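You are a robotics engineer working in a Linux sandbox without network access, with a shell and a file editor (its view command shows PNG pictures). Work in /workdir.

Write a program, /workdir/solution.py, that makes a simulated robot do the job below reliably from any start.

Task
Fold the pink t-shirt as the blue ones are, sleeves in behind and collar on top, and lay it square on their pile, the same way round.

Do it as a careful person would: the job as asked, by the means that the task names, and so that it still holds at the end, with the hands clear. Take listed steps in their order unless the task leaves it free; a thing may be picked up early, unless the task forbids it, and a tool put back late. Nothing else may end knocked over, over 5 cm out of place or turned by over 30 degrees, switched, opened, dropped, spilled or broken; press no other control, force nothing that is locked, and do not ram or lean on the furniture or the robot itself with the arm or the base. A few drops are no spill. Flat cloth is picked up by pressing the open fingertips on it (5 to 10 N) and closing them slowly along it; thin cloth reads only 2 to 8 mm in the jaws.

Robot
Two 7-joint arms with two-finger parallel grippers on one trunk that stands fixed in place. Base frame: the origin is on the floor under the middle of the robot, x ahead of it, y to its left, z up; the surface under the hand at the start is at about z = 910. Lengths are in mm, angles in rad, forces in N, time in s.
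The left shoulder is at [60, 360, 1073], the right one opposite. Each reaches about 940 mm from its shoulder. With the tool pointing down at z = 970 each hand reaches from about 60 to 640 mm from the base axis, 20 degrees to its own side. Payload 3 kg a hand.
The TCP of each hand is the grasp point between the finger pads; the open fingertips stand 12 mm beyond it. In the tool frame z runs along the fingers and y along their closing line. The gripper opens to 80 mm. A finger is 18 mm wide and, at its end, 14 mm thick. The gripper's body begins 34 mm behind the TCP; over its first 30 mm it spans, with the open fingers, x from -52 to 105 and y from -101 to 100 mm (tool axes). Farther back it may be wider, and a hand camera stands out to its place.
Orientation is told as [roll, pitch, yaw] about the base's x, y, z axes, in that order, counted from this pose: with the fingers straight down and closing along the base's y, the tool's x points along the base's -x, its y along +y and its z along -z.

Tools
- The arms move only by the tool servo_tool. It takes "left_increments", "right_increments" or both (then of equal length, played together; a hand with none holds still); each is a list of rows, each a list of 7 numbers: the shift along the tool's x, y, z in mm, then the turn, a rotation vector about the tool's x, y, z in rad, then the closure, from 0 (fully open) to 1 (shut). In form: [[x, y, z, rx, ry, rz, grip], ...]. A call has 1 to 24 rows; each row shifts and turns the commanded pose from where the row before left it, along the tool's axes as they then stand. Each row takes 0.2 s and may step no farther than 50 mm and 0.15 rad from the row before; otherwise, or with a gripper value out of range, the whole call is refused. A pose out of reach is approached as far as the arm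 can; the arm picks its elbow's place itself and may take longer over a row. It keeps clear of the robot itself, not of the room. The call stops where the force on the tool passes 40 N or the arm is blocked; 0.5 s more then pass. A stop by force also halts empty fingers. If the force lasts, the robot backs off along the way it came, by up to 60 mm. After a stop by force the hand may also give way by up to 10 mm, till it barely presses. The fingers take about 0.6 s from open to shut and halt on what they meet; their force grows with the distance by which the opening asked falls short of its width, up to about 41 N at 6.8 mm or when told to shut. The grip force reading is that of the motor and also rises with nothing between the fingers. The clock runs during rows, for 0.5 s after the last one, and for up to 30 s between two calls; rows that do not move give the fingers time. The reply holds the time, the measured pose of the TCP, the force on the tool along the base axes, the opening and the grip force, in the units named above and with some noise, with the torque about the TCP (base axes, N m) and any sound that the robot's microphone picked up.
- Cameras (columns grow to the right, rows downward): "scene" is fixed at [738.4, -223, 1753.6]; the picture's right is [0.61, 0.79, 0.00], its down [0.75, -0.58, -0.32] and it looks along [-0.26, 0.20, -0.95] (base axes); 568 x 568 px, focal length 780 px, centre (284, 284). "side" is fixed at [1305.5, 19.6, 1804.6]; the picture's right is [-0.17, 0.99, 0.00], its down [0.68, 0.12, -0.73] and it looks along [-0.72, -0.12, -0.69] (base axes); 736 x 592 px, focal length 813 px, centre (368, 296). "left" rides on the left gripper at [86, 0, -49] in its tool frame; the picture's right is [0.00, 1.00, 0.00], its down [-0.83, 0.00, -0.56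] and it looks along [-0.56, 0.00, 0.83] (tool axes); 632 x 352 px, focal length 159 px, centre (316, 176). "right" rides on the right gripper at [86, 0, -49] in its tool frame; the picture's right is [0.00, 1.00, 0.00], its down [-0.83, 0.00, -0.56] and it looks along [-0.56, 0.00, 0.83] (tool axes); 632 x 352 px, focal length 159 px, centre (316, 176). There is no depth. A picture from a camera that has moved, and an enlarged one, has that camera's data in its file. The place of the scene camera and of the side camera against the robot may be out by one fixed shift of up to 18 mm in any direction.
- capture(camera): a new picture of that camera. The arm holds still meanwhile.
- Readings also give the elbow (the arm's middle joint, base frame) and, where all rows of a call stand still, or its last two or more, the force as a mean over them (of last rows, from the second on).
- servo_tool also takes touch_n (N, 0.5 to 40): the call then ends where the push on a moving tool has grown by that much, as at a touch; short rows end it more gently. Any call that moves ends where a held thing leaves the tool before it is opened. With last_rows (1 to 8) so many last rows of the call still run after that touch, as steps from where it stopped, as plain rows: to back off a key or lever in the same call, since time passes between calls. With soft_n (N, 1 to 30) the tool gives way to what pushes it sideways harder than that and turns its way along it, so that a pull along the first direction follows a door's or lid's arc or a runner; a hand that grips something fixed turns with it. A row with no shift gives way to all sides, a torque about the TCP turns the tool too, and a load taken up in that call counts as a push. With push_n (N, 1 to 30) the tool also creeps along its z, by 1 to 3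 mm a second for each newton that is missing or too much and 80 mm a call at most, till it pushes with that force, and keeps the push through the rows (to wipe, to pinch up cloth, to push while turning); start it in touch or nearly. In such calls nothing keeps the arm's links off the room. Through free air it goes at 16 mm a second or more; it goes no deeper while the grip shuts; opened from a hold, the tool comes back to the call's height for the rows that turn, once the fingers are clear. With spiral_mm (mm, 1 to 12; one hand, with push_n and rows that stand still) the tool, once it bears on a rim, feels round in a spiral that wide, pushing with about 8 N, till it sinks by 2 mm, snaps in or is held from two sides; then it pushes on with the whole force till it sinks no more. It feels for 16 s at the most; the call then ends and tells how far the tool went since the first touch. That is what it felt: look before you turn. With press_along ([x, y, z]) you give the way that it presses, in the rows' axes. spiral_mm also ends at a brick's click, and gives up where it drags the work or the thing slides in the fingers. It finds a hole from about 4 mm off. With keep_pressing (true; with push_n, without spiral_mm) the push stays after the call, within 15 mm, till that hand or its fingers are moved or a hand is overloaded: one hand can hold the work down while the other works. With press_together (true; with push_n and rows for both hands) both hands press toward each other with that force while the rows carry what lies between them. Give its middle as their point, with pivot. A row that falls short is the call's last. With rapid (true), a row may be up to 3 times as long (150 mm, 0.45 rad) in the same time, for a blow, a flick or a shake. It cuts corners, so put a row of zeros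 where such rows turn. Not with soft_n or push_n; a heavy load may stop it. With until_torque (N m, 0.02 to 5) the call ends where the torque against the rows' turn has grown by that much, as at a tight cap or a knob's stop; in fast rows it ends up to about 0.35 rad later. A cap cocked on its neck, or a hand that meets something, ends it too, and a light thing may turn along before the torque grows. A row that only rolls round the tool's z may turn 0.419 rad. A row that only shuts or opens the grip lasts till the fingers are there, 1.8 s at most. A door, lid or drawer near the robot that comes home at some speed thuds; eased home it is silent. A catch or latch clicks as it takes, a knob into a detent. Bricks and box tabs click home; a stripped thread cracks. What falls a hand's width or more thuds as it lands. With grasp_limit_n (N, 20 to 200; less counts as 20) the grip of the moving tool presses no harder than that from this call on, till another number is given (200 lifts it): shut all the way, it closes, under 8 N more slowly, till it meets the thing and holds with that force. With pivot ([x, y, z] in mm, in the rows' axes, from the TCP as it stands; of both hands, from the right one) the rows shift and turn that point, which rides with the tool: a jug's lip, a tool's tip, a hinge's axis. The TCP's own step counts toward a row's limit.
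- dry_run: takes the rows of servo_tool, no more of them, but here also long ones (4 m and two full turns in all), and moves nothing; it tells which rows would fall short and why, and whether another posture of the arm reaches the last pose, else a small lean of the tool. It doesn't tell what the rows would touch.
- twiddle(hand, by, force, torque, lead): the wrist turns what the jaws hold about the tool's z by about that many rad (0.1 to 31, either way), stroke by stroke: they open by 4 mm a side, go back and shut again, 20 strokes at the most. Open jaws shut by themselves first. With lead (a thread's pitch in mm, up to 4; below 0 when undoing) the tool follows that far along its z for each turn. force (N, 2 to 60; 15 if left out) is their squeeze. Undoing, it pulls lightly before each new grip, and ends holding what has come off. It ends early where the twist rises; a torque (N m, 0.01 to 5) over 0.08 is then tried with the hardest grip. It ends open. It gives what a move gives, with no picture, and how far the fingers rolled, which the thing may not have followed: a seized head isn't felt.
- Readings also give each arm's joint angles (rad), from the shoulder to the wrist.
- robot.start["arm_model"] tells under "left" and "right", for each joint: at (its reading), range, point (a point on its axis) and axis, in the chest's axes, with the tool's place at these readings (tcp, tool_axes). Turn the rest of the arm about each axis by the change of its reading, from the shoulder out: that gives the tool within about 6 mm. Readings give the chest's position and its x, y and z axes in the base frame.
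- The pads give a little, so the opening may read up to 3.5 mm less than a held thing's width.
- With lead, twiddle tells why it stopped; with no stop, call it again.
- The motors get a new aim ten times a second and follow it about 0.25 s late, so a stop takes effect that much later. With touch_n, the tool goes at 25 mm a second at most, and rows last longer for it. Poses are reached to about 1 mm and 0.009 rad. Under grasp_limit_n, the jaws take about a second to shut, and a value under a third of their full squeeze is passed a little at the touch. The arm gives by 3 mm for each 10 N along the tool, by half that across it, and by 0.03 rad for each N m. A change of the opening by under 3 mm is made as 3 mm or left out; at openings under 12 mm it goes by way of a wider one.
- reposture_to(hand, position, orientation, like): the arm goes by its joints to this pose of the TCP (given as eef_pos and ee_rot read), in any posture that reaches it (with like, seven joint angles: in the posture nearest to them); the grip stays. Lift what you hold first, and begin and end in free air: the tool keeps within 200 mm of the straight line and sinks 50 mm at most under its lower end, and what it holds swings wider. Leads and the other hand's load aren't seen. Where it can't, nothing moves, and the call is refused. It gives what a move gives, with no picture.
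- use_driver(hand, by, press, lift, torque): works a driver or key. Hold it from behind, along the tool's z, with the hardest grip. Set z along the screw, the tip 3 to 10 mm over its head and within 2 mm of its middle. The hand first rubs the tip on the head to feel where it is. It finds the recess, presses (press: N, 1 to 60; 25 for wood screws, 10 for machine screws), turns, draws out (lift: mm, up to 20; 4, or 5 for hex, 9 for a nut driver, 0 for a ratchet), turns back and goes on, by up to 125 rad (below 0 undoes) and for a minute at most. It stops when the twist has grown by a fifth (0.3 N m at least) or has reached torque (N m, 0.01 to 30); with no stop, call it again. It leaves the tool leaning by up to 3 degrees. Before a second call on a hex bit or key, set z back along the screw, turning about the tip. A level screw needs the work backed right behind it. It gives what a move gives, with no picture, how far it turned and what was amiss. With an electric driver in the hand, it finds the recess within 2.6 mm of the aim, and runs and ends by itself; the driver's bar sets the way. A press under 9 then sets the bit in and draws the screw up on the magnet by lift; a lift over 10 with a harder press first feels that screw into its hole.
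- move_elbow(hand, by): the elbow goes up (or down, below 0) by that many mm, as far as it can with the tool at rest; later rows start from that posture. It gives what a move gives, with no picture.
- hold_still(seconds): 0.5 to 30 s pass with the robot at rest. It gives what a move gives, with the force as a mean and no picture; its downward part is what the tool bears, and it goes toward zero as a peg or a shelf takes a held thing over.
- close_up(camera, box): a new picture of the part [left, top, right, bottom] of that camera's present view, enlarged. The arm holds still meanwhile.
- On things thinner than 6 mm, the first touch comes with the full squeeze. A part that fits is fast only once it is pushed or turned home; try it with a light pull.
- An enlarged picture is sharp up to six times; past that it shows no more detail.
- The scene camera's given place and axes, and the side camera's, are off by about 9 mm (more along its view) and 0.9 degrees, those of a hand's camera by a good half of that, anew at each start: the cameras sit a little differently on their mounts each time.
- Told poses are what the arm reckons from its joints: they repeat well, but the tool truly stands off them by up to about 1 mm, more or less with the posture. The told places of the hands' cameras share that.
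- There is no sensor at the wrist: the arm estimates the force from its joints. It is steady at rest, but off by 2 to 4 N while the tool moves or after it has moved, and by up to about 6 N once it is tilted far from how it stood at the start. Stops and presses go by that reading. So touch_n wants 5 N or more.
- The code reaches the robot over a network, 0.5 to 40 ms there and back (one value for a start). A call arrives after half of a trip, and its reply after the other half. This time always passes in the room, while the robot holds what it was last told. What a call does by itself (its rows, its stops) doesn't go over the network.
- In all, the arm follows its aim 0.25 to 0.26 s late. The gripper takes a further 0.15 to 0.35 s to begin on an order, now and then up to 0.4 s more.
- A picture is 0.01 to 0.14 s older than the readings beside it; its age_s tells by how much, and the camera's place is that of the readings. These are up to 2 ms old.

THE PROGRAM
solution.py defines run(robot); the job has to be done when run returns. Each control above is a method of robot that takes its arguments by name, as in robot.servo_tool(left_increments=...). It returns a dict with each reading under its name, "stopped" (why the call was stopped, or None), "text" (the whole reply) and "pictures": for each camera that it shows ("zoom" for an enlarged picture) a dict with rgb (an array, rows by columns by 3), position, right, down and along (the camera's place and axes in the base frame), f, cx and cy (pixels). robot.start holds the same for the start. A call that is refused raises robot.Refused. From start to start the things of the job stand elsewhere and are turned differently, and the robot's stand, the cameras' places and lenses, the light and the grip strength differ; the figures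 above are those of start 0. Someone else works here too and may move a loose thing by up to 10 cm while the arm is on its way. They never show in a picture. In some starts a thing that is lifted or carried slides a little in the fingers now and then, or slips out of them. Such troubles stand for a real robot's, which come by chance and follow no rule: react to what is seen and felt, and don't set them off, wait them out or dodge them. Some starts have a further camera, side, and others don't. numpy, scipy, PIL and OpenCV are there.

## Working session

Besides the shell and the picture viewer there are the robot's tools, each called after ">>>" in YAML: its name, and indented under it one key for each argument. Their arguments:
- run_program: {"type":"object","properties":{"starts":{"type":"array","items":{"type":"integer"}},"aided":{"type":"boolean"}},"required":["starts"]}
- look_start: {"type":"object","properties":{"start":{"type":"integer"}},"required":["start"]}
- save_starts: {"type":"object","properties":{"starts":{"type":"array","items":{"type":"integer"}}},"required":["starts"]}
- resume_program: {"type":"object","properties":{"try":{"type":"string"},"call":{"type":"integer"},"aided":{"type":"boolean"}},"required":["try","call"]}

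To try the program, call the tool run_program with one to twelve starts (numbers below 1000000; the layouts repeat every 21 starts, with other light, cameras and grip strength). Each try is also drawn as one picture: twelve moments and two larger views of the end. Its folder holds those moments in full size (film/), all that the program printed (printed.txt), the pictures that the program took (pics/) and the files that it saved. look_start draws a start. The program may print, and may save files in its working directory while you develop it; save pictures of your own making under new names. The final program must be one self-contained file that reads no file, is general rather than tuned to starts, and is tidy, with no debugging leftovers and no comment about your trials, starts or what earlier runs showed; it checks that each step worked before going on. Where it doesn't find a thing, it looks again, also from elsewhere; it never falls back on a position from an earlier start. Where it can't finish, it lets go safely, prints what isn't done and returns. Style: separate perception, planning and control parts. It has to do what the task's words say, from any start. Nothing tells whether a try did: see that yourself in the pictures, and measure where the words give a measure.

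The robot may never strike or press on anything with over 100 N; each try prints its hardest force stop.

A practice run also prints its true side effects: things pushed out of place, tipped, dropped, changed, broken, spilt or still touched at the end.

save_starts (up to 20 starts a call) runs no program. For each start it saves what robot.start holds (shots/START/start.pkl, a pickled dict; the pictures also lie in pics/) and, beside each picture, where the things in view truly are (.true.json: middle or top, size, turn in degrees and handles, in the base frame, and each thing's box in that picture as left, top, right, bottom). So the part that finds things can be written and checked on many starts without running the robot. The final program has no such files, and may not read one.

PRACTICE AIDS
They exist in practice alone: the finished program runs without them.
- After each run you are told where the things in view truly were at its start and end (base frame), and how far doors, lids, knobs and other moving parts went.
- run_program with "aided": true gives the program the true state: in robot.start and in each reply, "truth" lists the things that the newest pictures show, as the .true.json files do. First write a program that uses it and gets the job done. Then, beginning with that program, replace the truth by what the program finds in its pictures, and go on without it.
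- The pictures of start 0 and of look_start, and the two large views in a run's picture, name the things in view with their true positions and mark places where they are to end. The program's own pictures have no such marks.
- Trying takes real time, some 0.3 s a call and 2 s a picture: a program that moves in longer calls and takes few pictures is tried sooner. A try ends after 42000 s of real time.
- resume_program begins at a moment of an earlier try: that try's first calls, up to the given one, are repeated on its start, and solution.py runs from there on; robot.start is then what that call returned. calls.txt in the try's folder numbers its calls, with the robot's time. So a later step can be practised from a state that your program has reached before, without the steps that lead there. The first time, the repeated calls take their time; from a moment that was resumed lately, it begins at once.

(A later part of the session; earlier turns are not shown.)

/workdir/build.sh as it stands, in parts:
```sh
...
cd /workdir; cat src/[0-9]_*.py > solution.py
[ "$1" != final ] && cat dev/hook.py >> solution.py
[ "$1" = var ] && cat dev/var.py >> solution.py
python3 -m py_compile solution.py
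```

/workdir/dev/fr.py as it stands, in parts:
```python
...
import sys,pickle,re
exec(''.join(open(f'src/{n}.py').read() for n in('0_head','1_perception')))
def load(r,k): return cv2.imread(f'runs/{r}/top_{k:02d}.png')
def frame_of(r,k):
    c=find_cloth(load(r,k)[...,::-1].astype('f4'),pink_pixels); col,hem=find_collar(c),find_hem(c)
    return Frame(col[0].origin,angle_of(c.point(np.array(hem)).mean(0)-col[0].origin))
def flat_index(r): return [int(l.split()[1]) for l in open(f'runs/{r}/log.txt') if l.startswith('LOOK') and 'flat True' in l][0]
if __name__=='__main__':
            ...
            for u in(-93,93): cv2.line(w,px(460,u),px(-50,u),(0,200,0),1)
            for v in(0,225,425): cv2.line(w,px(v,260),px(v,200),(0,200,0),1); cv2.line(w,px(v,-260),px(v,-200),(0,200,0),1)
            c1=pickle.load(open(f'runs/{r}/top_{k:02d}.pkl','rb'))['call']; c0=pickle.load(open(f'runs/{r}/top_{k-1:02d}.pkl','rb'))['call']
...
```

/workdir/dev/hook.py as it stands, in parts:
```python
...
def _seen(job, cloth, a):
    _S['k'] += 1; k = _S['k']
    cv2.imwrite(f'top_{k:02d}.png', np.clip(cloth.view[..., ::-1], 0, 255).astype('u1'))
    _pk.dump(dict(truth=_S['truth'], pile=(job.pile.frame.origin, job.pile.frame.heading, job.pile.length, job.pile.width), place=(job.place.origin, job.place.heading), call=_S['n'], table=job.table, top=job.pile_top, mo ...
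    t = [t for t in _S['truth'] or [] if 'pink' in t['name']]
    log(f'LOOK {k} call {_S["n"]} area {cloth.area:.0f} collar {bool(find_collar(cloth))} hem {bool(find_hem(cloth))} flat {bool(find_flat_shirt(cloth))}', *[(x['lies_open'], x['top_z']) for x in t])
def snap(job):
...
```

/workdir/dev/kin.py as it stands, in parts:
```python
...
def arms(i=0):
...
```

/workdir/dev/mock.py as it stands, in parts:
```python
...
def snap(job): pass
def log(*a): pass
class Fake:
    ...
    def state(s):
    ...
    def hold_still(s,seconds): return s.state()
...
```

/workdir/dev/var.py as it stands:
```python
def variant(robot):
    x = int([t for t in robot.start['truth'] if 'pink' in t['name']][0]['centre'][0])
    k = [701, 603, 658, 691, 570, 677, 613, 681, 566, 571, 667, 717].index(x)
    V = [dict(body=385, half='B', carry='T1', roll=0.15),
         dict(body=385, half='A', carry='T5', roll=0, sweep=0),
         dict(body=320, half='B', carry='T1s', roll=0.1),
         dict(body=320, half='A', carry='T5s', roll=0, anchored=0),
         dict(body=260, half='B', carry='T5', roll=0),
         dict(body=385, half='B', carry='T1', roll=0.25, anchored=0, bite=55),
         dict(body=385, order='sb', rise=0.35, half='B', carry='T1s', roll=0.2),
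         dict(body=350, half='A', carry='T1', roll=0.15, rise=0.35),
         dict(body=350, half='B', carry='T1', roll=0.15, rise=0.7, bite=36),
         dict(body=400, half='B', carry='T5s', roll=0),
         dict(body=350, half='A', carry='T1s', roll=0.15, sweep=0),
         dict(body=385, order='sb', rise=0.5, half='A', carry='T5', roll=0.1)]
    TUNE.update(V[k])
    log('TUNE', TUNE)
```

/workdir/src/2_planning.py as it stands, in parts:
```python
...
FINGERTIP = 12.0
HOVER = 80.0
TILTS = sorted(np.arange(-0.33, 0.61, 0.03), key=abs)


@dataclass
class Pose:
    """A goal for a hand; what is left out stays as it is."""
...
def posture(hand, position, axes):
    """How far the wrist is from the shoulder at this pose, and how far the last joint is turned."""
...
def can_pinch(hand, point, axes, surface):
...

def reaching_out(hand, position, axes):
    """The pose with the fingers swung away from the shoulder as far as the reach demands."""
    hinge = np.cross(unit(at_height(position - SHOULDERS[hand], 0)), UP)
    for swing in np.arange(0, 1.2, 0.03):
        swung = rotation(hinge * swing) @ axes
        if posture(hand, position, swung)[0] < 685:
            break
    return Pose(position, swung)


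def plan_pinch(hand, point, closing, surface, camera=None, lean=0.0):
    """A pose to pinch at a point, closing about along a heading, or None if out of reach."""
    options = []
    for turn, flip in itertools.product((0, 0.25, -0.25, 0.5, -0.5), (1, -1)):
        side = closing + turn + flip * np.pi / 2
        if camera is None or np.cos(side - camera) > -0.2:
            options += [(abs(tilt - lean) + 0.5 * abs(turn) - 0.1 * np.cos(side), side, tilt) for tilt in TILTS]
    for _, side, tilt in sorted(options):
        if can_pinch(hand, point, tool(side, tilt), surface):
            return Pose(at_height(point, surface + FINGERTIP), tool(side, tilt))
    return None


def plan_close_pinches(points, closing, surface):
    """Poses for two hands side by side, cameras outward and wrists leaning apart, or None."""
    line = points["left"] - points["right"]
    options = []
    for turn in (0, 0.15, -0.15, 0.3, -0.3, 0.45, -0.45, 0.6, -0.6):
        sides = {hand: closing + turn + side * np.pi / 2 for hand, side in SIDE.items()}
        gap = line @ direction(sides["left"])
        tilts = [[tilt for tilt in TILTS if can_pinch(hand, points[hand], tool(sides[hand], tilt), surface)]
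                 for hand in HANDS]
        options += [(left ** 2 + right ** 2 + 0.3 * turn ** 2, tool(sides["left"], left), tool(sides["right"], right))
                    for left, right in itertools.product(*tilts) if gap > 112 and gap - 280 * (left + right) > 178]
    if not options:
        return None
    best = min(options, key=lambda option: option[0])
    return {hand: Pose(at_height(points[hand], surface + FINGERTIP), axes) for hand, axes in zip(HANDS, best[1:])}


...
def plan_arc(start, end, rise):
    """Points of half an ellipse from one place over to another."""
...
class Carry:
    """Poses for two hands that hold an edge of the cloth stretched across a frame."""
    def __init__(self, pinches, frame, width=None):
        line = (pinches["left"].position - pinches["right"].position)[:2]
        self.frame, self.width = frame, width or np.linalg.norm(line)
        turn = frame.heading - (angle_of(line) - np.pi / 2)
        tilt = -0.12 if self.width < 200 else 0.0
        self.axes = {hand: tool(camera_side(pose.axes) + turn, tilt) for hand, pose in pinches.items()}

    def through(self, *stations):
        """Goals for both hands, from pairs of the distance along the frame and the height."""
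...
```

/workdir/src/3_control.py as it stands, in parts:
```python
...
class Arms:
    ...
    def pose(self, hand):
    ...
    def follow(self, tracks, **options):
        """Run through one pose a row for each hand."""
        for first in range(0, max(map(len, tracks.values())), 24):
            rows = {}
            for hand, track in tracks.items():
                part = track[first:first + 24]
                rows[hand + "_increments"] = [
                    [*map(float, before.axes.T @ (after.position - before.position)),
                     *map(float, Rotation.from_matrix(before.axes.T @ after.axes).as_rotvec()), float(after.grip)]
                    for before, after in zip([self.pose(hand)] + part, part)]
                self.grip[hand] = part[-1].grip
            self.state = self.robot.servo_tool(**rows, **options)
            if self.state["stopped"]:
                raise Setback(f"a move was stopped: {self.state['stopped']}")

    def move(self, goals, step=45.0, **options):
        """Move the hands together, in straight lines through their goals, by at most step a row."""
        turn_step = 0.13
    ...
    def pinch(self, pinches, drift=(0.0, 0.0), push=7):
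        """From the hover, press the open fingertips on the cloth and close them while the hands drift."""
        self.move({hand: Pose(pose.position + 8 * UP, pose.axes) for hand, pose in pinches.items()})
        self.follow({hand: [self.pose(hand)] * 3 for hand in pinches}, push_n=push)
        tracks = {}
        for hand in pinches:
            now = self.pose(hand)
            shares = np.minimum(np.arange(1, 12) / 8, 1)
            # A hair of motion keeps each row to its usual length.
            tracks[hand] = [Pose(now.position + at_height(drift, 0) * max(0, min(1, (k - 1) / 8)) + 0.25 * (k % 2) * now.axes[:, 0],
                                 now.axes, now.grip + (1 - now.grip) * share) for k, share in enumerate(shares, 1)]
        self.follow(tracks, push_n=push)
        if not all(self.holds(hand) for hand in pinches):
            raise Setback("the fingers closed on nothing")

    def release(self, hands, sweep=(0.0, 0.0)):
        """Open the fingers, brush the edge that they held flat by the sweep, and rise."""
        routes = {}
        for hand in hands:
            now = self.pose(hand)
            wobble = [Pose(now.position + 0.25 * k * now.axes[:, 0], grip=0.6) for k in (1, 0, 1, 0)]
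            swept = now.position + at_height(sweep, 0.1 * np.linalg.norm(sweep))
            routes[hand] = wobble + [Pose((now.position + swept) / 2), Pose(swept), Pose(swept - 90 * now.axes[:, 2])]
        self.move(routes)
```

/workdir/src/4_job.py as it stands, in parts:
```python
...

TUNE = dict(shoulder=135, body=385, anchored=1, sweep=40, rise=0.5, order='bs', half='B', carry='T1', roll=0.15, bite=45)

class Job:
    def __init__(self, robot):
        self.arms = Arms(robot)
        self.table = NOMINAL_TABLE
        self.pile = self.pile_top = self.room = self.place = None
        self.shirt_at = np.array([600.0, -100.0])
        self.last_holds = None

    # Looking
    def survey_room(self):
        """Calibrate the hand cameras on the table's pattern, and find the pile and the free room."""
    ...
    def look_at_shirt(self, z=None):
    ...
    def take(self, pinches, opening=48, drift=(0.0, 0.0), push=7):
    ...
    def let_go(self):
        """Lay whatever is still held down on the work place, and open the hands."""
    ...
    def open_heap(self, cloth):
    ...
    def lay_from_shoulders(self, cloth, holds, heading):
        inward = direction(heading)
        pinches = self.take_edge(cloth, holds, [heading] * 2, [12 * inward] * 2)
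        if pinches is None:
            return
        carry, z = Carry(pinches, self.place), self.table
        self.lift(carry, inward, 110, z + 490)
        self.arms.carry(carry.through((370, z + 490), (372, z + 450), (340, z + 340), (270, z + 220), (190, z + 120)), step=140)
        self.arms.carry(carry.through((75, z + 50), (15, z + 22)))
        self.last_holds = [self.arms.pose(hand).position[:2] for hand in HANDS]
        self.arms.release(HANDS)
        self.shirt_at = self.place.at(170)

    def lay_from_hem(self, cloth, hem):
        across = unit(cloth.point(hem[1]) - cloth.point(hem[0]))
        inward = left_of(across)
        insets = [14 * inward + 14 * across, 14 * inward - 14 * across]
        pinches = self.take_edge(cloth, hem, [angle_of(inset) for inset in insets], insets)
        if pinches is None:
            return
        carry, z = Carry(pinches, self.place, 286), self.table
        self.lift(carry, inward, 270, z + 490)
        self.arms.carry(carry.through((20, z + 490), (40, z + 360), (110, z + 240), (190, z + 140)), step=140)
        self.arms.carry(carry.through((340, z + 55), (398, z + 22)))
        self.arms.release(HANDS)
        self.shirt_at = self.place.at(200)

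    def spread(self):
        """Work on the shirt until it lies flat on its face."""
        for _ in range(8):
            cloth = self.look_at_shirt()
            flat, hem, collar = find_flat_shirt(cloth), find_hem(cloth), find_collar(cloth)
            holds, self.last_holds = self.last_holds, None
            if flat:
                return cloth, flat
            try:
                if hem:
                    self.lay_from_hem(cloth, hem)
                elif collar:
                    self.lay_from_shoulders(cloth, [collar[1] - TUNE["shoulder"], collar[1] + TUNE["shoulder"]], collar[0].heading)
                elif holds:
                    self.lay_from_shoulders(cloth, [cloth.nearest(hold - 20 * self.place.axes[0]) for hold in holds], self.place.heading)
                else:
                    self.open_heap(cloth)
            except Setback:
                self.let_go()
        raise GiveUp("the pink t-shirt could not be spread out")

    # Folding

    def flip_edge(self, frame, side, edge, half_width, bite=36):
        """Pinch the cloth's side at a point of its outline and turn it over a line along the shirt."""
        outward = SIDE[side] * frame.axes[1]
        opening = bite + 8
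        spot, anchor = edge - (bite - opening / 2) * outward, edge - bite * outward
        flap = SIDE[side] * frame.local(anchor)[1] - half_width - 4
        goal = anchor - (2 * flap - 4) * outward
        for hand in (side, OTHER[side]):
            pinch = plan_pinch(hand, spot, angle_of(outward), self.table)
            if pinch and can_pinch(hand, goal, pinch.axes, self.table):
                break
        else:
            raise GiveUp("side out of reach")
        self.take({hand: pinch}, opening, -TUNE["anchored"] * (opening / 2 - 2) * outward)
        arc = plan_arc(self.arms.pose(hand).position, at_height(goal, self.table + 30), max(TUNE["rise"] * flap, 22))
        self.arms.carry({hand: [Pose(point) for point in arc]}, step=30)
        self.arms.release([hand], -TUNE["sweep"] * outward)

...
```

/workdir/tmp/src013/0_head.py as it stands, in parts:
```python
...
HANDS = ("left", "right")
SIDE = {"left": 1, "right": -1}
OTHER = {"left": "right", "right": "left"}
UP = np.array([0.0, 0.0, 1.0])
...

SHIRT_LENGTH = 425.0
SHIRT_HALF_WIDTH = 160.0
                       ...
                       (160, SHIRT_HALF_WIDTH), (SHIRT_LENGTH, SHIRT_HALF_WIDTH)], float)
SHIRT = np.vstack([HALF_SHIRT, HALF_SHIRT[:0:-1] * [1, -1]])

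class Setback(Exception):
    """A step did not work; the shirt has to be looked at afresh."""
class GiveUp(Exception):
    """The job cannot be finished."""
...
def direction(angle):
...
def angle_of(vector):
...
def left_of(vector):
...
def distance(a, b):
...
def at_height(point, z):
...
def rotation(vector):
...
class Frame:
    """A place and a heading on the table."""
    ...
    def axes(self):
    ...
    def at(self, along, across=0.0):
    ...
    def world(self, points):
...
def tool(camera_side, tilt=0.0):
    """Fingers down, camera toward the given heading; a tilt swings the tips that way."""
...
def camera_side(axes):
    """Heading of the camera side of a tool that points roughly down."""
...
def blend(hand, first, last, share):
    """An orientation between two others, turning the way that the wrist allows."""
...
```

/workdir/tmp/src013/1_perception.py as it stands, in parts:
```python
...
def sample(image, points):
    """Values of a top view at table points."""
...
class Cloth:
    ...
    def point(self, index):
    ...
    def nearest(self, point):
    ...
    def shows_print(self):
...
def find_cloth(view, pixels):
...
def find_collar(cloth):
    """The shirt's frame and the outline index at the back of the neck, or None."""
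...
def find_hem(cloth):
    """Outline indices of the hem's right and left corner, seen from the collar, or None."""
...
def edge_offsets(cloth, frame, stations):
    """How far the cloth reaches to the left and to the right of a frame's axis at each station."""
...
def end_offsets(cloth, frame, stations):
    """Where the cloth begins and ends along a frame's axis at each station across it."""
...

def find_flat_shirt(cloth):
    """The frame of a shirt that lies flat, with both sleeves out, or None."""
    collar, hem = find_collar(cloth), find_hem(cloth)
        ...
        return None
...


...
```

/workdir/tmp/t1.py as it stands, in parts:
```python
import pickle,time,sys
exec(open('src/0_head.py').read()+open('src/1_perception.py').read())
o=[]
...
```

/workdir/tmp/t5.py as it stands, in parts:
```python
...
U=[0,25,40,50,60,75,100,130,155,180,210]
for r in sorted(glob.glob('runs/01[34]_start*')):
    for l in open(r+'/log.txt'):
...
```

```bash
cd /workdir && python3 - <<'E'
p='src/0_head.py'; s=open(p).read()
a=s.index('SHIRT_LENGTH ='); b=s.index('SHIRT = np.vstack')
s=s[:a]+'''SHIRT_LENGTH = 417.0
NECK_TIP = 16.0
HALF_SHIRT = np.array([(0, 0), (-4, 25), (-NECK_TIP, 50), (-1, 75), (20, 130), (43, 180), (82, 243), (168, 203),
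                       (162, 160), (SHIRT_LENGTH, 158)], float)
'''+s[b:]
open(p,'w').write(s)

p='src/1_perception.py'; s=open(p).read()
a=s.index('def find_flat_shirt'); b=s.index('@dataclass\nclass Packet')
s=s[:a]+'''class ShirtFit:
    """The outline of a flat shirt fitted to the cloth, and by how much each part of the cloth misses it."""

    PARTS = {"collar": [(0, 0), (-4, 25), (-11, 48), (-1, 75), (9, 100), (20, 130)],
             "side": [(along, 159) for along in range(200, 361, 32)],
             "corner": [(392, 157), (410, 149), (414, 130)],
             "hem": [(SHIRT_LENGTH, across) for across in (20, 60, 100)]}

    def __init__(self, cloth):
        outside = cv2.distanceTransform(1 - cloth.mask, cv2.DIST_L2, 5) - cv2.distanceTransform(cloth.mask, cv2.DIST_L2, 5)
        marks = {name: np.vstack([points, np.array(points) * [1, -1]]) for name, points in self.PARTS.items()}
        inner = np.array([point for point in itertools.product(range(0, 420, 20), range(-240, 241, 20))
                          if cv2.pointPolygonTest(SHIRT.astype(np.float32), point, False) > 0])
        rough = max((Frame(cloth.centre - inner[:, 0].mean() * direction(heading), heading)
                     for heading in np.arange(-np.pi, np.pi, 0.1)),
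                    key=lambda frame: sample(cloth.mask, frame.world(inner)).sum())
        every = np.vstack(list(marks.values()))
        best = least_squares(lambda guess: sample(outside, Frame(guess[:2], guess[2] / 200).world(every)),
                             [*rough.origin, 200 * rough.heading], loss="cauchy", f_scale=6).x
        self.frame = Frame(best[:2], best[2] / 200)
        self.misses = {name: np.abs(sample(outside, self.frame.world(points))).max() for name, points in marks.items()}
        self.sleeve_reach = min(reach.max() for reach in edge_offsets(cloth, self.frame, np.arange(70, 150, 10)).values())

    @property
    def collar_is_flat(self):
        return self.misses["collar"] < 14

    @property
    def body_is_flat(self):
        return self.misses["side"] < 14 and self.misses["corner"] < 23 and self.misses["hem"] < 14


def far_corners(cloth, frame):
    """Outline indices of the cloth's right and left corner at the far end of a frame."""
    local = frame.local(cloth.outline)
    return int((local @ [1, -0.8]).argmax()), int((local @ [1, 0.8]).argmax())


'''+s[b:]
open(p,'w').write(s)

p='src/2_planning.py'; s=open(p).read()
s=s.replace('''def plan_pinch(hand, point, closing, surface, camera=None, lean=0.0):
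    """A pose to pinch at a point, closing about along a heading, or None if out of reach."""''','''def plan_pinch(hand, point, closing, surface, camera=None, lean=0.0, onward=()):
    """A pose to pinch at a point, closing about along a heading, or None if it or an onward point is out of reach."""''')
s=s.replace('''        if can_pinch(hand, point, tool(side, tilt), surface):
            return Pose(at_height(point, surface + FINGERTIP), tool(side, tilt))''','''        if all(can_pinch(hand, spot, tool(side, tilt), surface) for spot in (point, *onward)):
            return Pose(at_height(point, surface + FINGERTIP), tool(side, tilt))''')
s=s.replace('''        options += [(left ** 2 + right ** 2 + 0.3 * turn ** 2, tool(sides["left"], left), tool(sides["right"], right))
                    for left, right in itertools.product(*tilts) if gap > 112 and gap - 280 * (left + right) > 178]''','''        options += [(left ** 2 + 1.5 * right ** 2 + turn ** 2, tool(sides["left"], left), tool(sides["right"], right))
                    for left, right in itertools.product(*tilts) if gap > 112 and gap - 280 * (left + right) > 232]''')
s=s.replace("TILTS = sorted(np.arange(-0.33, 0.61, 0.03), key=abs)","TILTS = sorted(np.arange(-0.36, 0.61, 0.03), key=abs)\nCLOSE_TILT = {\"left\": -0.24, \"right\": -0.13}")
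s=s.replace('''        tilt = -0.12 if self.width < 200 else 0.0
        self.axes = {hand: tool(camera_side(pose.axes) + turn, tilt) for hand, pose in pinches.items()}
''','''        if self.width < 200:
            self.axes = {hand: tool(frame.heading + side * np.pi / 2, CLOSE_TILT[hand]) for hand, side in SIDE.items()}
        else:
            self.axes = {hand: tool(camera_side(pose.axes) + turn) for hand, pose in pinches.items()}
''')
open(p,'w').write(s)

p='src/3_control.py'; s=open(p).read()
s=s.replace('''                raise Setback(f"a move was stopped: {self.state['stopped']}")
''','''                raise Setback(f"a move was stopped: {self.state['stopped']}")
            if any(distance(self.pose(hand).position, track[first:first + 24][-1].position) > 35 for hand, track in tracks.items()):
                raise Setback("a move fell short")
''')
s=s.replace("0.25 * (k % 2) * now.axes[:, 0]","0.8 * (k % 2) * now.axes[:, 0]").replace("0.25 * k * now.axes[:, 0]","0.8 * k * now.axes[:, 0]")
s=s.replace("routes[hand] = wobble + [Pose((now.position + swept) / 2), Pose(swept), Pose(swept - 90 * now.axes[:, 2])]",
 "way = ((now.position + swept) / 2, swept, swept - 45 * now.axes[:, 2], swept - 90 * now.axes[:, 2])\n            routes[hand] = wobble + [reaching_out(hand, point, now.axes, 703) for point in way]")
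s=s.replace("self.move({hand: Pose(pose.position + 8 * UP, pose.axes) for hand, pose in pinches.items()})","self.move({hand: Pose(pose.position + 8 * UP, pose.axes) for hand, pose in pinches.items()}, step=25)")
open(p,'w').write(s)
p='src/2_planning.py'; s=open(p).read()
s=s.replace("def reaching_out(hand, position, axes):","def reaching_out(hand, position, axes, span=685):").replace("if posture(hand, position, swung)[0] < 685:","if posture(hand, position, swung)[0] < span:")
open(p,'w').write(s)

p='src/4_job.py'; s=open(p).read()
s=s.replace(s[s.index('TUNE = dict'):s.index('\n',s.index('TUNE = dict'))],"TUNE = dict(shoulder=135, body=370, hem_half=84, sleeve_half=88, carry='T2', roll=0.1, bite=42, anchored=1, push=7, hem_at=30, gap=70, sweep=40)")
s=s.replace("        self.last_holds = None\n","")
s=s.replace("        self.last_holds = [self.arms.pose(hand).position[:2] for hand in HANDS]\n","")
s=s.replace('''        carry, z = Carry(pinches, self.place, 286), self.table
''','''        width = distance(*(pinch.position for pinch in pinches.values()))
        carry, z = Carry(pinches, self.place, width + 10), self.table
''').replace("self.arms.carry(carry.through((340, z + 55), (398, z + 22)))","self.arms.carry(Carry(pinches, self.place, width).through((340, z + 55), (398, z + 22)))")
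a=s.index('    def spread(self)')
s=s[:a]+'''    def spread(self):
        """Work on the shirt until it lies flat on its face. Laying it from one end smooths the other end."""
        laid = []
        for _ in range(10):
            cloth = self.look_at_shirt()
            fit, hem, collar = ShirtFit(cloth), find_hem(cloth), find_collar(cloth)
            is_open = cloth.area > 95000 and not cloth.shows_print()
            if is_open and fit.collar_is_flat and fit.body_is_flat and fit.sleeve_reach > 188:
                return cloth, fit.frame
            try:
                by_hem = laid[-1:] == ["shoulders"] or (laid[-2:] != ["hem"] * 2 and (fit.body_is_flat or not collar))
                if is_open and by_hem and (hem or laid):
                    self.lay_from_hem(cloth, hem or far_corners(cloth, self.place))
                    laid.append("hem")
                elif collar:
                    holds = [collar[1] - TUNE["shoulder"], collar[1] + TUNE["shoulder"]]
                    laid += ["shoulders"] * self.lay_from_shoulders(cloth, holds, collar[0].heading)
                elif is_open and laid:
                    holds = [cloth.nearest(fit.frame.at(20, across)) for across in (-125, 125)]
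                    laid += ["shoulders"] * self.lay_from_shoulders(cloth, holds, fit.frame.heading)
                else:
                    self.open_heap(cloth)
                    laid = []
            except Setback as reason:
                log("SETBACK", reason)
                self.let_go()
        raise GiveUp("the pink t-shirt could not be spread out")

    # Folding

    def flip_edge(self, frame, side, edge, half_width, bite=36):
        """Pinch the cloth's side at a point of its outline and turn it over a line along the shirt."""
        outward = SIDE[side] * frame.axes[1]
        opening = bite + 8
        spot, anchor = edge - (bite - opening / 2) * outward, edge - bite * outward
        flap = SIDE[side] * frame.local(anchor)[1] - half_width - 4
        goal = anchor - (2 * flap - 4) * outward
        options = [(hand, plan_pinch(hand, spot, angle_of(outward), self.table, onward=[goal - 30 * outward])) for hand in (side, OTHER[side])]
        options = [option for option in options if option[1]]
        if not options:
            raise GiveUp("side out of reach")
        hand, pinch = min(options, key=lambda option: 0.1 * abs(option[1].axes[:2, 1] @ frame.axes[0]) + round(option[1].axes[2, 2], 2))
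        self.take({hand: pinch}, opening, -(opening / 2 - 2) * outward)
        arc = plan_arc(self.arms.pose(hand).position, at_height(goal, self.table + 30), max(0.5 * flap, 22))
        self.arms.carry({hand: [Pose(point) for point in arc]}, step=30)
        self.arms.release([hand], -40 * outward)

    def fold_body(self, cloth, frame, side):
        reach = edge_offsets(cloth, frame, [TUNE["body"]])[side][0]
        self.flip_edge(frame, side, frame.at(TUNE["body"], SIDE[side] * reach), TUNE["hem_half"])

    def fold_sleeve(self, cloth, frame, side):
        local = frame.local(cloth.outline) * [1, SIDE[side]]
        tip = np.where(local[:, 0] < 190, local @ [-0.35, 1], -np.inf).argmax()
        self.flip_edge(frame, side, frame.at(local[tip, 0] + 8, SIDE[side] * local[tip, 1]), TUNE["sleeve_half"])

    def pinch_end(self, cloth, frame, end, bite, half_gap, roll, anchored=1, push=7):
        """Pinch the collar end (0) or the far end (1) with both hands; gives the pinches and where along the frame they hold."""
        outward = (2 * end - 1) * frame.axes[0]
        ends = end_offsets(cloth, frame, [0.0])
        stations = np.array([ends[0][0] + 40, ends[0][0] + 60] if end == 0 else [ends[1][0] - 40, ends[1][0] - 20])
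        edges = edge_offsets(cloth, frame, stations)
        middle = np.clip(np.mean(edges["left"] - edges["right"]) / 2, -10, 10) * end
        across = [middle + half_gap, middle - half_gap]
        rims = end_offsets(cloth, frame, across)[end]
        opening = min(bite + 10, 80)
        spots = {hand: frame.at(rim, u) - (bite - opening / 2) * outward for hand, rim, u in zip(HANDS, rims, across)}
        pinches = plan_close_pinches(spots, frame.heading, self.table)
        if pinches is None:
            raise GiveUp("end out of reach")
        hinge = at_height(left_of(outward), 0)
        rolled = {hand: Pose(pose.position + 4 * UP, rotation(hinge * roll) @ pose.axes) for hand, pose in pinches.items()}
        self.take(rolled, opening, -anchored * (opening / 2 - 3) * outward, push)
        return pinches, rims.mean() - (2 * end - 1) * bite

    def fold_in_half(self, cloth, frame):
        pinches, anchor = self.pinch_end(cloth, frame, 1, 40, 66, 0.1)
        goals = Carry(pinches, frame).through((TUNE["hem_at"] + 44, self.table + 40))
        routes = {}
        for hand, pinch in pinches.items():
            arc = plan_arc(self.arms.pose(hand).position, goals[hand][0].position, 115)
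            routes[hand] = [reaching_out(hand, point, blend(hand, pinch.axes, goals[hand][0].axes, k / len(arc))) for k, point in enumerate(arc, 1)]
        self.arms.carry(routes, step=30)
        self.arms.release(HANDS, -35 * frame.axes[0])
        self.shirt_at = frame.at(110)

    def put_on_pile(self, cloth, frame):
        by_collar = TUNE["carry"] == "T1"
        end = int(not by_collar)
        ends = frame.local(cloth.outline)[:, 0]
        pinches, anchor = self.pinch_end(cloth, frame, end, TUNE["bite"], TUNE["gap"], TUNE["roll"], TUNE["anchored"], TUNE["push"])
        snap(self)
        other = ends.min() if end else ends.max()
        hang, way = abs(other - anchor), np.sign(other - anchor)
        carry = Carry(pinches, frame)
        self.arms.carry(carry.through((anchor + way * 25, self.table + 90)), step=25)
        snap(self)
        self.arms.carry(carry.through((anchor + way * 0.7 * hang, self.table + hang + 10), (anchor + way * 0.8 * hang, self.pile_top + hang + 60)), step=25)
        snap(self)
        carry, z = Carry(pinches, self.pile.frame), self.pile_top
        way = 1 if by_collar else -1
        first = -way * (np.ptp(ends) / 2 + 12)
        self.arms.carry(carry.through((first, z + hang + 60)), step=25)
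        self.arms.robot.hold_still(seconds=1.0)
        snap(self)
        turns = np.linspace(0, np.pi / 2, 7)
        self.arms.carry(carry.through(*[(first + way * (hang + 6) * np.sin(t), z + 36 + (hang - 15) * np.cos(t)) for t in turns]), step=25)
        snap(self)
        self.arms.release(HANDS, way * TUNE["sweep"] * self.pile.frame.axes[0])

    def fold_onto_pile(self, cloth, frame):
        hem = end_offsets(cloth, frame, [-40, 0, 40])[1].mean()
        pinches, anchor = self.pinch_end(cloth, frame, 0, TUNE["bite"], TUNE["gap"], TUNE["roll"], TUNE["anchored"], TUNE["push"])
        snap(self)
        hang, z = hem - anchor, self.pile_top + FINGERTIP
        self.arms.carry(Carry(pinches, frame).through((anchor + 25, self.table + 90), (anchor + 130, self.table + 300), (anchor + 160, z + hang + 30)), step=25)
        carry = Carry(pinches, self.pile.frame)
        neck = self.pile.length / 2 - NECK_TIP
        touch = neck - TUNE["hem_at"]
        self.arms.carry(carry.through((touch + 20, z + hang + 25)), step=25)
        self.arms.robot.hold_still(seconds=1.0)
        snap(self)
        half = (hem - TUNE["hem_at"]) / 2
        self.arms.carry(carry.through((touch - 10, z + hang - 8), (touch - 60, z + hang - 45)), step=15)
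        snap(self)
        self.arms.carry(carry.through((touch - half - 10, z + hang - half + 15)), step=25)
        snap(self)
        start, last = np.array([touch - half - 10, z + hang - half + 15]), np.array([neck - anchor - 8, z + 30])
        self.arms.carry(carry.through(start + (last - start) * [0.35, 0.15], start + (last - start) * [0.75, 0.55], last), step=20)
        snap(self)
        self.arms.release(HANDS, TUNE["sweep"] * self.pile.frame.axes[0])

    def run(self):
        self.survey_room()
        cloth, frame = self.spread()
        for step in (self.fold_body, self.fold_sleeve):
            for side in HANDS:
                for _ in range(2):
                    try:
                        step(cloth, frame, side)
                        break
                    except Setback as reason:
                        log("SETBACK", reason)
                        self.let_go()
                        cloth = self.look_at_shirt()
            cloth = self.look_at_shirt()
        if TUNE["carry"] == "T2":
            self.fold_onto_pile(cloth, frame)
        else:
            self.fold_in_half(cloth, frame)
            cloth = self.look_at_shirt(self.table + 12)
            self.put_on_pile(cloth, frame)
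        self.shirt_at = self.pile.frame.origin
        self.look_at_shirt(self.pile_top + 12)
        snap(self)


def run(robot):
    try:
        Job(robot).run()
    except (GiveUp, Setback) as reason:
        print("Not done:", reason)
'''
s=s.replace('''        if pinches is None:
            return
        carry, z = Carry(pinches, self.place), self.table
''','''        if pinches is None:
            return False
        carry, z = Carry(pinches, self.place), self.table
''').replace("        self.shirt_at = self.place.at(170)\n","        self.shirt_at = self.place.at(170)\n        return True\n")
open(p,'w').write(s)

p='dev/hook.py'; s=open(p).read()
s=s.replace("flat {bool(find_flat_shirt(cloth))}',","flat {bool(fit.collar_is_flat and fit.body_is_flat and fit.sleeve_reach > 188)}', {n: int(v) for n, v in fit.misses.items()}, fit.sleeve_reach,").replace("    t = [t for t in _S['truth']","    fit = ShirtFit(cloth)\n    t = [t for t in _S['truth']")
open(p,'w').write(s)
p='dev/fr.py'; s=open(p).read()
s=s.replace("col,hem=find_collar(c),find_hem(c)\n    return Frame(col[0].origin,angle_of(c.point(np.array(hem)).mean(0)-col[0].origin))","return ShirtFit(c).frame").replace("(0,225,425)","(0,223,417)")
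open(p,'w').write(s)
open('dev/var.py','w').write('''def variant(robot):
    x = int([t for t in robot.start['truth'] if 'pink' in t['name']][0]['centre'][0])
    k = [701, 603, 658, 691, 570, 677, 613, 681, 566, 571, 667, 717].index(x)
    V = [dict(carry='T2', roll=0.1),
         dict(carry='T2', roll=0.0, body=385),
         dict(carry='T1', roll=0.15, bite=48, hem_at=10),
         dict(carry='T2', roll=0.15, bite=36, body=355),
         dict(carry='T1', roll=0.25, bite=55, hem_at=10),
         dict(carry='T2', roll=0.1, bite=50, gap=76),
         dict(carry='T1', roll=0.15, bite=55, hem_at=10, anchored=0, push=10),
         dict(carry='T2', roll=0.1, hem_half=76, sweep=25),
         dict(carry='T5', roll=0.0, bite=40, gap=76),
         dict(carry='T2', roll=0.05, anchored=0, hem_half=78, body=385),
         dict(carry='T1', roll=0.2, bite=42, hem_at=0),
         dict(carry='T1', roll=0.12, bite=62, hem_at=15, push=12)]
    TUNE.update(V[k])
    log('TUNE', TUNE)
''')
E
./build.sh var && python3 dev/mock.py 014_start10 1,2,3,4,5,6,7,8 "carry='T2'" "carry='T1'" "carry='T5'" | sed 's/np.int64//g' | cut -c1-300;  python3 dev/mock.py 014_start0 5,6,7,7 "carry='T2'" | sed 's/np.int64//g' | cut -c1-300; V=1 python3 dev/mock.py 014_start18 5,5,7,7 "carry='T2'" | tail -16 | sed 's/np.int64//g'; cat > tmp/t6.py <<'E'
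exec(''.join(open(f'src/{n}.py').read() for n in('0_head','1_perception')))
import glob
for r in sorted(glob.glob('runs/01[34]_start*')):
    for l in open(r+'/log.txt'):
        if l.startswith('LOOK'):
            w=l.split(); k=int(w[1])
            if int(w[5])>132000:
                c=find_cloth(cv2.imread(f'{r}/top_{k:02d}.png')[...,::-1].astype('f4'),pink_pixels); f=ShirtFit(c)
                print(r[5:].replace('_start','s'),k,w[11][0],'OK' if f.collar_is_flat and f.body_is_flat else '--',*[int(v) for v in f.misses.values()],int(f.sleeve_reach),end=' | ')
            if 'flat True' in l: break
E
python3 tmp/t6.py
```

```text
carry='T2' rows 436 out of reach []
carry='T1' rows 464 out of reach []
carry='T5' rows 467 out of reach []
carry='T2' rows 274 out of reach []
pinch take l [ 430  340 1250] z[-0.  0. -1.] r [ 633 -408  930] z[ 0.  0. -1.]
take flip_edge l [ 430  340 1250] z[-0.  0. -1.] r [ 633 -408  926] z[ 0.  0. -1.]
take flip_edge l [ 430  340 1250] z[-0.  0. -1.] r [ 626 -390  926] z[ 0.  0. -1.]
carry flip_edge l [ 430  340 1250] z[-0.  0. -1.] r [ 525 -176  940] z[ 0.  0. -1.]
release flip_edge l [ 430  340 1250] z[-0.  0. -1.] r [ 508 -140 1034] z[ 0.  0. -1.]
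hover take l [ 410 -160 1004] z[ 0.18 -0.15 -0.97] r [ 476 -312 1005] z[ 0.04  0.15 -0.99]
pinch take l [ 424 -171  934] z[ 0.18 -0.15 -0.97] r [ 479 -300  934] z[ 0.04  0.15 -0.99]
take pinch_end l [ 424 -171  926] z[ 0.18 -0.15 -0.97] r [ 479 -300  926] z[ 0.04  0.15 -0.99]
take pinch_end l [ 444 -161  926] z[ 0.18 -0.15 -0.97] r [ 500 -291  926] z[ 0.04  0.15 -0.99]
carry fold_onto_pile l [ 591  -94 1362] z[ 0.29 -0.38 -0.88] r [ 650 -221 1362] z[ 0.12  0.16 -0.98]
carry fold_onto_pile l [ 615  279 1357] z[ 0.01 -0.24 -0.97] r [ 621  139 1357] z[ 0.38  0.48 -0.79]
carry fold_onto_pile l [ 535  275 1287] z[ 0.01 -0.24 -0.97] r [ 541  135 1287] z[ 0.1   0.24 -0.97]
carry fold_onto_pile l [ 392  269 1155] z[ 0.01 -0.24 -0.97] r [ 399  129 1155] z[-0.01  0.13 -0.99]
carry fold_onto_pile l [578 277 986] z[ 0.01 -0.24 -0.97] r [584 137 986] z[-0.01  0.13 -0.99]
release fold_onto_pile l [ 617  301 1078] z[ 0.01 -0.24 -0.97] r [ 625  128 1079] z[-0.01  0.13 -0.99]
carry='T2' rows 282 out of reach []
013s10 4 F -- 31 2 3 7 193 | 013s10 5 F OK 4 2 7 2 199 | 013s10 6 F OK 4 4 3 3 201 | 013s10 7 T OK 5 4 13 2 196 | 013s11 5 T OK 5 2 4 3 206 | 013s18 5 F -- 9 12 34 11 194 | 013s18 6 F -- 6 15 36 12 173 | 013s18 7 T OK 12 4 5 4 197 | 013s2 5 F OK 3 2 20 2 183 | 013s2 6 T OK 5 6 6 4 205 | 013s3 7 T OK 9 3 4 3 243 | 013s5 4 T OK 5 4 5 9 210 | 013s6 5 T OK 5 5 18 13 220 | 013s8 5 F -- 15 3 15 2 236 | 013s8 6 T OK 3 1 5 2 236 | 013s9 7 T OK 5 2 20 5 195 | 014s0 5 T OK 6 3 10 7 235 | 014s1 4 T OK 3 5 2 3 201 | 014s10 4 T OK 4 3 6 3 247 | 014s11 6 F OK 5 7 5 2 242 | 014s11 7 F OK 4 2 4 4 210 | 014s11 8 F OK 8 3 6 2 218 | 014s18 5 T OK 5 3 9 3 241 | 014s2 5 T OK 6 5 9 4 208 | 014s3 5 F OK 4 5 9 5 242 | 014s3 6 F OK 10 5 5 4 215 | 014s3 7 T OK 3 7 10 10 240 | 014s4 5 T OK 4 13 19 8 203 | 014s5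 7 T OK 4 2 7 2 215 | 014s6 5 F -- 23 3 2 2 241 | 014s6 6 T OK 4 12 15 1 235 | 014s8 5 F -- 48 4 5 5 222 | 014s8 6 T OK 6 8 9 3 238 | 
```

>>> run_program:
  starts: [0,1,2,3,4,5,6,8,9,10,11,18]
  aided: true

```text
start 0: the program ran to its end; ended at 212 s after 138 calls; force stops 0; side effects: none; picture: runs/016_start0/film.png
truly, at the start (base frame, mm): pink t-shirt middle [701.0, -168.0, 944.0], its own corners (two of the hem, then the upper outer ends) [[637.0, -171.0, 912.0], [693.0, -163.0, 911.0], [741.0, -261.0, 911.0], [653.0, -99.0, 911.0]], the middle of its top edge [791.0, -180.0, 911.0], 20% lying open; folded blue t-shirt middle [497.0, 97.0, 941.0], turned -83.0 degrees; folded blue t-shirt middle [509.0, 106.0, 920.0], turned -86.0 degrees
truly, at the end (base frame, mm): pink t-shirt middle [494.0, 100.0, 965.0], its own corners (two of the hem, then the upper outer ends) [[609.0, 196.0, 929.0], [608.0, 33.0, 939.0], [466.0, 110.0, 957.0], [475.0, 61.0, 960.0]], the middle of its top edge [580.0, 109.0, 974.0], 30% lying open; folded blue t-shirt middle [497.0, 97.0, 941.0], turned -83.0 degrees; folded blue t-shirt middle [509.0, 106.0, 920.0], turned -86.0 degrees

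start 1: the program ran to its end; ended at 179 s after 125 calls; force stops 0; side effects: none; picture: runs/016_start1/film.png
truly, at the start (base frame, mm): pink t-shirt middle [603.0, -62.0, 944.0], its own corners (two of the hem, then the upper outer ends) [[543.0, -40.0, 912.0], [598.0, -54.0, 911.0], [605.0, -163.0, 911.0], [585.0, 20.0, 911.0]], the middle of its top edge [682.0, -107.0, 911.0], 20% lying open; folded blue t-shirt middle [429.0, 201.0, 941.0], turned -96.0 degrees; folded blue t-shirt middle [439.0, 198.0, 920.0], turned -99.0 degrees
truly, at the end (base frame, mm): pink t-shirt middle [437.0, 195.0, 966.0], its own corners (two of the hem, then the upper outer ends) [[572.0, 217.0, 931.0], [546.0, 123.0, 962.0], [434.0, 136.0, 960.0], [437.0, 246.0, 960.0]], the middle of its top edge [468.0, 201.0, 999.0], 27% lying open; folded blue t-shirt middle [429.0, 201.0, 941.0], turned -96.0 degrees; folded blue t-shirt middle [439.0, 198.0, 920.0], turned -99.0 degrees

start 2: the program ran to its end; ended at 259 s after 157 calls; force stops 0; side effects: none; picture: runs/016_start2/film.png
truly, at the start (base frame, mm): pink t-shirt middle [658.0, -101.0, 944.0], its own corners (two of the hem, then the upper outer ends) [[595.0, -93.0, 912.0], [651.0, -94.0, 911.0], [682.0, -199.0, 911.0], [622.0, -25.0, 911.0]], the middle of its top edge [745.0, -128.0, 911.0], 20% lying open; folded blue t-shirt middle [424.0, 166.0, 941.0], turned -88.0 degrees; folded blue t-shirt middle [434.0, 171.0, 920.0], turned -91.0 degrees
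truly, at the end (base frame, mm): pink t-shirt middle [421.0, 164.0, 963.0], its own corners (two of the hem, then the upper outer ends) [[521.0, 196.0, 966.0], [529.0, 144.0, 966.0], [421.0, 201.0, 956.0], [393.0, 137.0, 960.0]], the middle of its top edge [495.0, 167.0, 978.0], 30% lying open; folded blue t-shirt middle [424.0, 166.0, 941.0], turned -88.0 degrees; folded blue t-shirt middle [434.0, 171.0, 920.0], turned -91.0 degrees

start 3: the program ran to its end; ended at 205 s after 132 calls; force stops 0; side effects: none; picture: runs/016_start3/film.png
truly, at the start (base frame, mm): pink t-shirt middle [691.0, -59.0, 944.0], its own corners (two of the hem, then the upper outer ends) [[628.0, -65.0, 912.0], [683.0, -54.0, 911.0], [737.0, -149.0, 911.0], [640.0, 8.0, 911.0]], the middle of its top edge [782.0, -66.0, 911.0], 20% lying open; folded blue t-shirt middle [461.0, 197.0, 941.0], turned -88.0 degrees; folded blue t-shirt middle [471.0, 202.0, 920.0], turned -91.0 degrees
truly, at the end (base frame, mm): pink t-shirt middle [465.0, 206.0, 963.0], its own corners (two of the hem, then the upper outer ends) [[586.0, 244.0, 918.0], [590.0, 174.0, 963.0], [476.0, 137.0, 962.0], [414.0, 217.0, 956.0]], the middle of its top edge [516.0, 211.0, 996.0], 29% lying open; folded blue t-shirt middle [461.0, 197.0, 941.0], turned -88.0 degrees; folded blue t-shirt middle [471.0, 202.0, 920.0], turned -91.0 degrees

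start 4: the program ran to its end; ended at 329 s after 195 calls; force stops 0; side effects: none; picture: runs/016_start4/film.png
truly, at the start (base frame, mm): pink t-shirt middle [570.0, -149.0, 944.0], its own corners (two of the hem, then the upper outer ends) [[507.0, -141.0, 912.0], [563.0, -142.0, 911.0], [594.0, -247.0, 911.0], [534.0, -73.0, 911.0]], the middle of its top edge [657.0, -176.0, 911.0], 20% lying open; folded blue t-shirt middle [501.0, 103.0, 941.0], turned -87.0 degrees; folded blue t-shirt middle [512.0, 108.0, 920.0], turned -90.0 degrees
truly, at the end (base frame, mm): pink t-shirt middle [493.0, 90.0, 964.0], its own corners (two of the hem, then the upper outer ends) [[591.0, 130.0, 964.0], [597.0, 69.0, 971.0], [484.0, 100.0, 956.0], [484.0, 47.0, 963.0]], the middle of its top edge [580.0, 110.0, 962.0], 30% lying open; folded blue t-shirt middle [501.0, 103.0, 941.0], turned -87.0 degrees; folded blue t-shirt middle [512.0, 108.0, 920.0], turned -90.0 degrees

start 5: the program ran to its end; ended at 215 s after 134 calls; force stops 0; side effects: none; picture: runs/016_start5/film.png
truly, at the start (base frame, mm): pink t-shirt middle [677.0, -55.0, 944.0], its own corners (two of the hem, then the upper outer ends) [[613.0, -61.0, 912.0], [668.0, -50.0, 911.0], [722.0, -145.0, 911.0], [625.0, 12.0, 911.0]], the middle of its top edge [767.0, -61.0, 911.0], 21% lying open; folded blue t-shirt middle [435.0, 192.0, 941.0], turned -87.0 degrees; folded blue t-shirt middle [446.0, 198.0, 920.0], turned -89.0 degrees
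truly, at the end (base frame, mm): pink t-shirt middle [435.0, 193.0, 965.0], its own corners (two of the hem, then the upper outer ends) [[560.0, 235.0, 951.0], [570.0, 160.0, 944.0], [411.0, 110.0, 958.0], [440.0, 269.0, 961.0]], the middle of its top edge [505.0, 196.0, 962.0], 27% lying open; folded blue t-shirt middle [435.0, 192.0, 941.0], turned -87.0 degrees; folded blue t-shirt middle [446.0, 198.0, 920.0], turned -89.0 degrees

start 6: the program ran to its end; ended at 269 s after 158 calls; force stops 0; side effects: none; picture: runs/016_start6/film.png
truly, at the start (base frame, mm): pink t-shirt middle [613.0, -85.0, 944.0], its own corners (two of the hem, then the upper outer ends) [[551.0, -74.0, 912.0], [607.0, -78.0, 911.0], [633.0, -184.0, 911.0], [582.0, -7.0, 911.0]], the middle of its top edge [699.0, -116.0, 911.0], 20% lying open; folded blue t-shirt middle [480.0, 158.0, 941.0], turned -88.0 degrees; folded blue t-shirt middle [490.0, 162.0, 920.0], turned -91.0 degrees
truly, at the end (base frame, mm): pink t-shirt middle [576.0, -167.0, 914.0], its own corners (two of the hem, then the upper outer ends) [[704.0, 45.0, 915.0], [823.0, -212.0, 912.0], [578.0, -416.0, 919.0], [367.0, -17.0, 917.0]], the middle of its top edge [404.0, -241.0, 915.0], 92% lying open; folded blue t-shirt middle [480.0, 158.0, 941.0], turned -88.0 degrees; folded blue t-shirt middle [490.0, 162.0, 920.0], turned -91.0 degrees; scrap cardboard sheet middle [1000.0, 0.0, 912.0], turned 94.0 degrees
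Not done: the pink t-shirt could not be spread out

start 8: the program ran to its end; ended at 244 s after 148 calls; force stops 0; side effects: none; picture: runs/016_start8/film.png
truly, at the start (base frame, mm): pink t-shirt middle [681.0, -118.0, 944.0], its own corners (two of the hem, then the upper outer ends) [[621.0, -141.0, 912.0], [671.0, -116.0, 911.0], [748.0, -194.0, 911.0], [613.0, -68.0, 911.0]], the middle of its top edge [770.0, -101.0, 911.0], 20% lying open; folded blue t-shirt middle [542.0, 153.0, 941.0], turned -92.0 degrees; folded blue t-shirt middle [552.0, 155.0, 920.0], turned -95.0 degrees
truly, at the end (base frame, mm): pink t-shirt middle [550.0, 164.0, 965.0], its own corners (two of the hem, then the upper outer ends) [[579.0, 147.0, 953.0], [689.0, 115.0, 946.0], [569.0, 132.0, 968.0], [471.0, 220.0, 959.0]], the middle of its top edge [626.0, 163.0, 989.0], 26% lying open; folded blue t-shirt middle [542.0, 153.0, 941.0], turned -92.0 degrees; folded blue t-shirt middle [552.0, 155.0, 920.0], turned -95.0 degrees

start 9: the program ran to its end; ended at 194 s after 130 calls; force stops 0; side effects: none; picture: runs/016_start9/film.png
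truly, at the start (base frame, mm): pink t-shirt middle [566.0, -47.0, 944.0], its own corners (two of the hem, then the upper outer ends) [[505.0, -26.0, 912.0], [560.0, -39.0, 911.0], [570.0, -148.0, 911.0], [546.0, 35.0, 911.0]], the middle of its top edge [645.0, -90.0, 911.0], 20% lying open; folded blue t-shirt middle [426.0, 185.0, 941.0], turned -82.0 degrees; folded blue t-shirt middle [438.0, 196.0, 920.0], turned -84.0 degrees
truly, at the end (base frame, mm): pink t-shirt middle [394.0, 180.0, 965.0], its own corners (two of the hem, then the upper outer ends) [[461.0, 268.0, 953.0], [476.0, 114.0, 960.0], [394.0, 186.0, 956.0], [420.0, 153.0, 970.0]], the middle of its top edge [525.0, 206.0, 953.0], 32% lying open; folded blue t-shirt middle [429.0, 185.0, 941.0], turned -82.0 degrees; folded blue t-shirt middle [440.0, 196.0, 920.0], turned -84.0 degrees

start 10: the program ran to its end; ended at 194 s after 127 calls; force stops 0; side effects: none; picture: runs/016_start10/film.png
truly, at the start (base frame, mm): pink t-shirt middle [571.0, 45.0, 944.0], its own corners (two of the hem, then the upper outer ends) [[508.0, 38.0, 912.0], [563.0, 50.0, 911.0], [618.0, -44.0, 911.0], [519.0, 111.0, 911.0]], the middle of its top edge [662.0, 40.0, 911.0], 20% lying open; folded blue t-shirt middle [457.0, 302.0, 941.0], turned -93.0 degrees; folded blue t-shirt middle [467.0, 302.0, 920.0], turned -95.0 degrees
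truly, at the end (base frame, mm): pink t-shirt middle [471.0, 298.0, 963.0], its own corners (two of the hem, then the upper outer ends) [[592.0, 340.0, 929.0], [585.0, 202.0, 926.0], [442.0, 294.0, 957.0], [459.0, 276.0, 961.0]], the middle of its top edge [535.0, 291.0, 979.0], 29% lying open; folded blue t-shirt middle [457.0, 302.0, 941.0], turned -93.0 degrees; folded blue t-shirt middle [467.0, 302.0, 920.0], turned -95.0 degrees

start 11: the program ran to its end; ended at 257 s after 166 calls; force stops 0; side effects: none; picture: runs/016_start11/film.png
truly, at the start (base frame, mm): pink t-shirt middle [667.0, 33.0, 944.0], its own corners (two of the hem, then the upper outer ends) [[607.0, 56.0, 912.0], [662.0, 41.0, 911.0], [667.0, -68.0, 911.0], [650.0, 116.0, 911.0]], the middle of its top edge [745.0, -13.0, 911.0], 20% lying open; folded blue t-shirt middle [407.0, 303.0, 941.0], turned -89.0 degrees; folded blue t-shirt middle [417.0, 307.0, 920.0], turned -91.0 degrees
truly, at the end (base frame, mm): pink t-shirt middle [377.0, 328.0, 957.0], its own corners (two of the hem, then the upper outer ends) [[496.0, 319.0, 982.0], [488.0, 228.0, 963.0], [258.0, 349.0, 846.0], [374.0, 287.0, 965.0]], the middle of its top edge [428.0, 385.0, 984.0], 31% lying open; folded blue t-shirt middle [413.0, 304.0, 941.0], turned -93.0 degrees; folded blue t-shirt middle [423.0, 304.0, 920.0], turned -96.0 degrees

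start 18: the program ran to its end; ended at 167 s after 100 calls; force stops 0; side effects: none; picture: runs/016_start18/film.png
truly, at the start (base frame, mm): pink t-shirt middle [717.0, -72.0, 944.0], its own corners (two of the hem, then the upper outer ends) [[655.0, -60.0, 912.0], [711.0, -65.0, 911.0], [736.0, -171.0, 911.0], [686.0, 6.0, 911.0]], the middle of its top edge [802.0, -103.0, 911.0], 20% lying open; folded blue t-shirt middle [536.0, 206.0, 941.0], turned -87.0 degrees; folded blue t-shirt middle [547.0, 212.0, 920.0], turned -90.0 degrees
truly, at the end (base frame, mm): pink t-shirt middle [631.0, -147.0, 919.0], its own corners (two of the hem, then the upper outer ends) [[800.0, -30.0, 925.0], [815.0, -96.0, 933.0], [541.0, -145.0, 932.0], [567.0, -218.0, 923.0]], the middle of its top edge [452.0, -230.0, 912.0], 53% lying open; folded blue t-shirt middle [536.0, 206.0, 941.0], turned -87.0 degrees; folded blue t-shirt middle [547.0, 212.0, 920.0], turned -90.0 degrees
Not done: end out of reach
```

```bash
cd /workdir; cat > dev/sum.sh <<'E'
#!/bin/bash
# sum.sh RUN : looks (collar/hem/flat), setbacks
for d in $(ls -d runs/$1_start* | sort -V); do echo "${d#runs/*_start}: $(grep -E "^LOOK|^SETBACK" $d/log.txt | awk '/^LOOK/{printf "%s%s%s ", substr($8,1,1),substr($10,1,1),substr($12,1,1)} /^SETBACK/{printf "[%s] ", substr($0,9,38)}') $(grep -c "out of reach" $d/log.txt) $(head -c 100 $d/printed.txt)"; done
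E
chmod +x dev/sum.sh; dev/sum.sh 016
```

```text
0: FFF TFF TFF FTF TTT TFF TFF FFF  0 
1: FFF TFF FTF TFT TFF TFF FFF  0 
2: FFF TFF TFF [a move was stopped: stopped in row 7 (] TFF FTF TTT TFF TFF FFF FFF  0 
3: FFF TFF TFF FTF TFT TFF TFF FFF  0 
4: FFF TFF FTF FTF FTF FTF FTF TTT TFF TFF TFF FFF  0 
5: FFF TFF TFF FTF TTT TFF TFF FFF  0 
6: FFF TFF FTF FFF FFF FTF FTF FTF FTF FTF  0 Not done: the pink t-shirt could not be spread out
8: FFF TFF TFF FTF TTF TTT TFF TFF FFF  0 
9: FFF TFF FTF TTT TFF TFF TFF TFF  0 
10: FFF TFF FTF TTT TFF TFF FFF  0 
11: FFF TFF FTF TFF TFF TTT TFF TFF TFF FFF  0 
18: FFF TFF TFF FTF TTT TFF TFF  0 Not done: end out of reach
```

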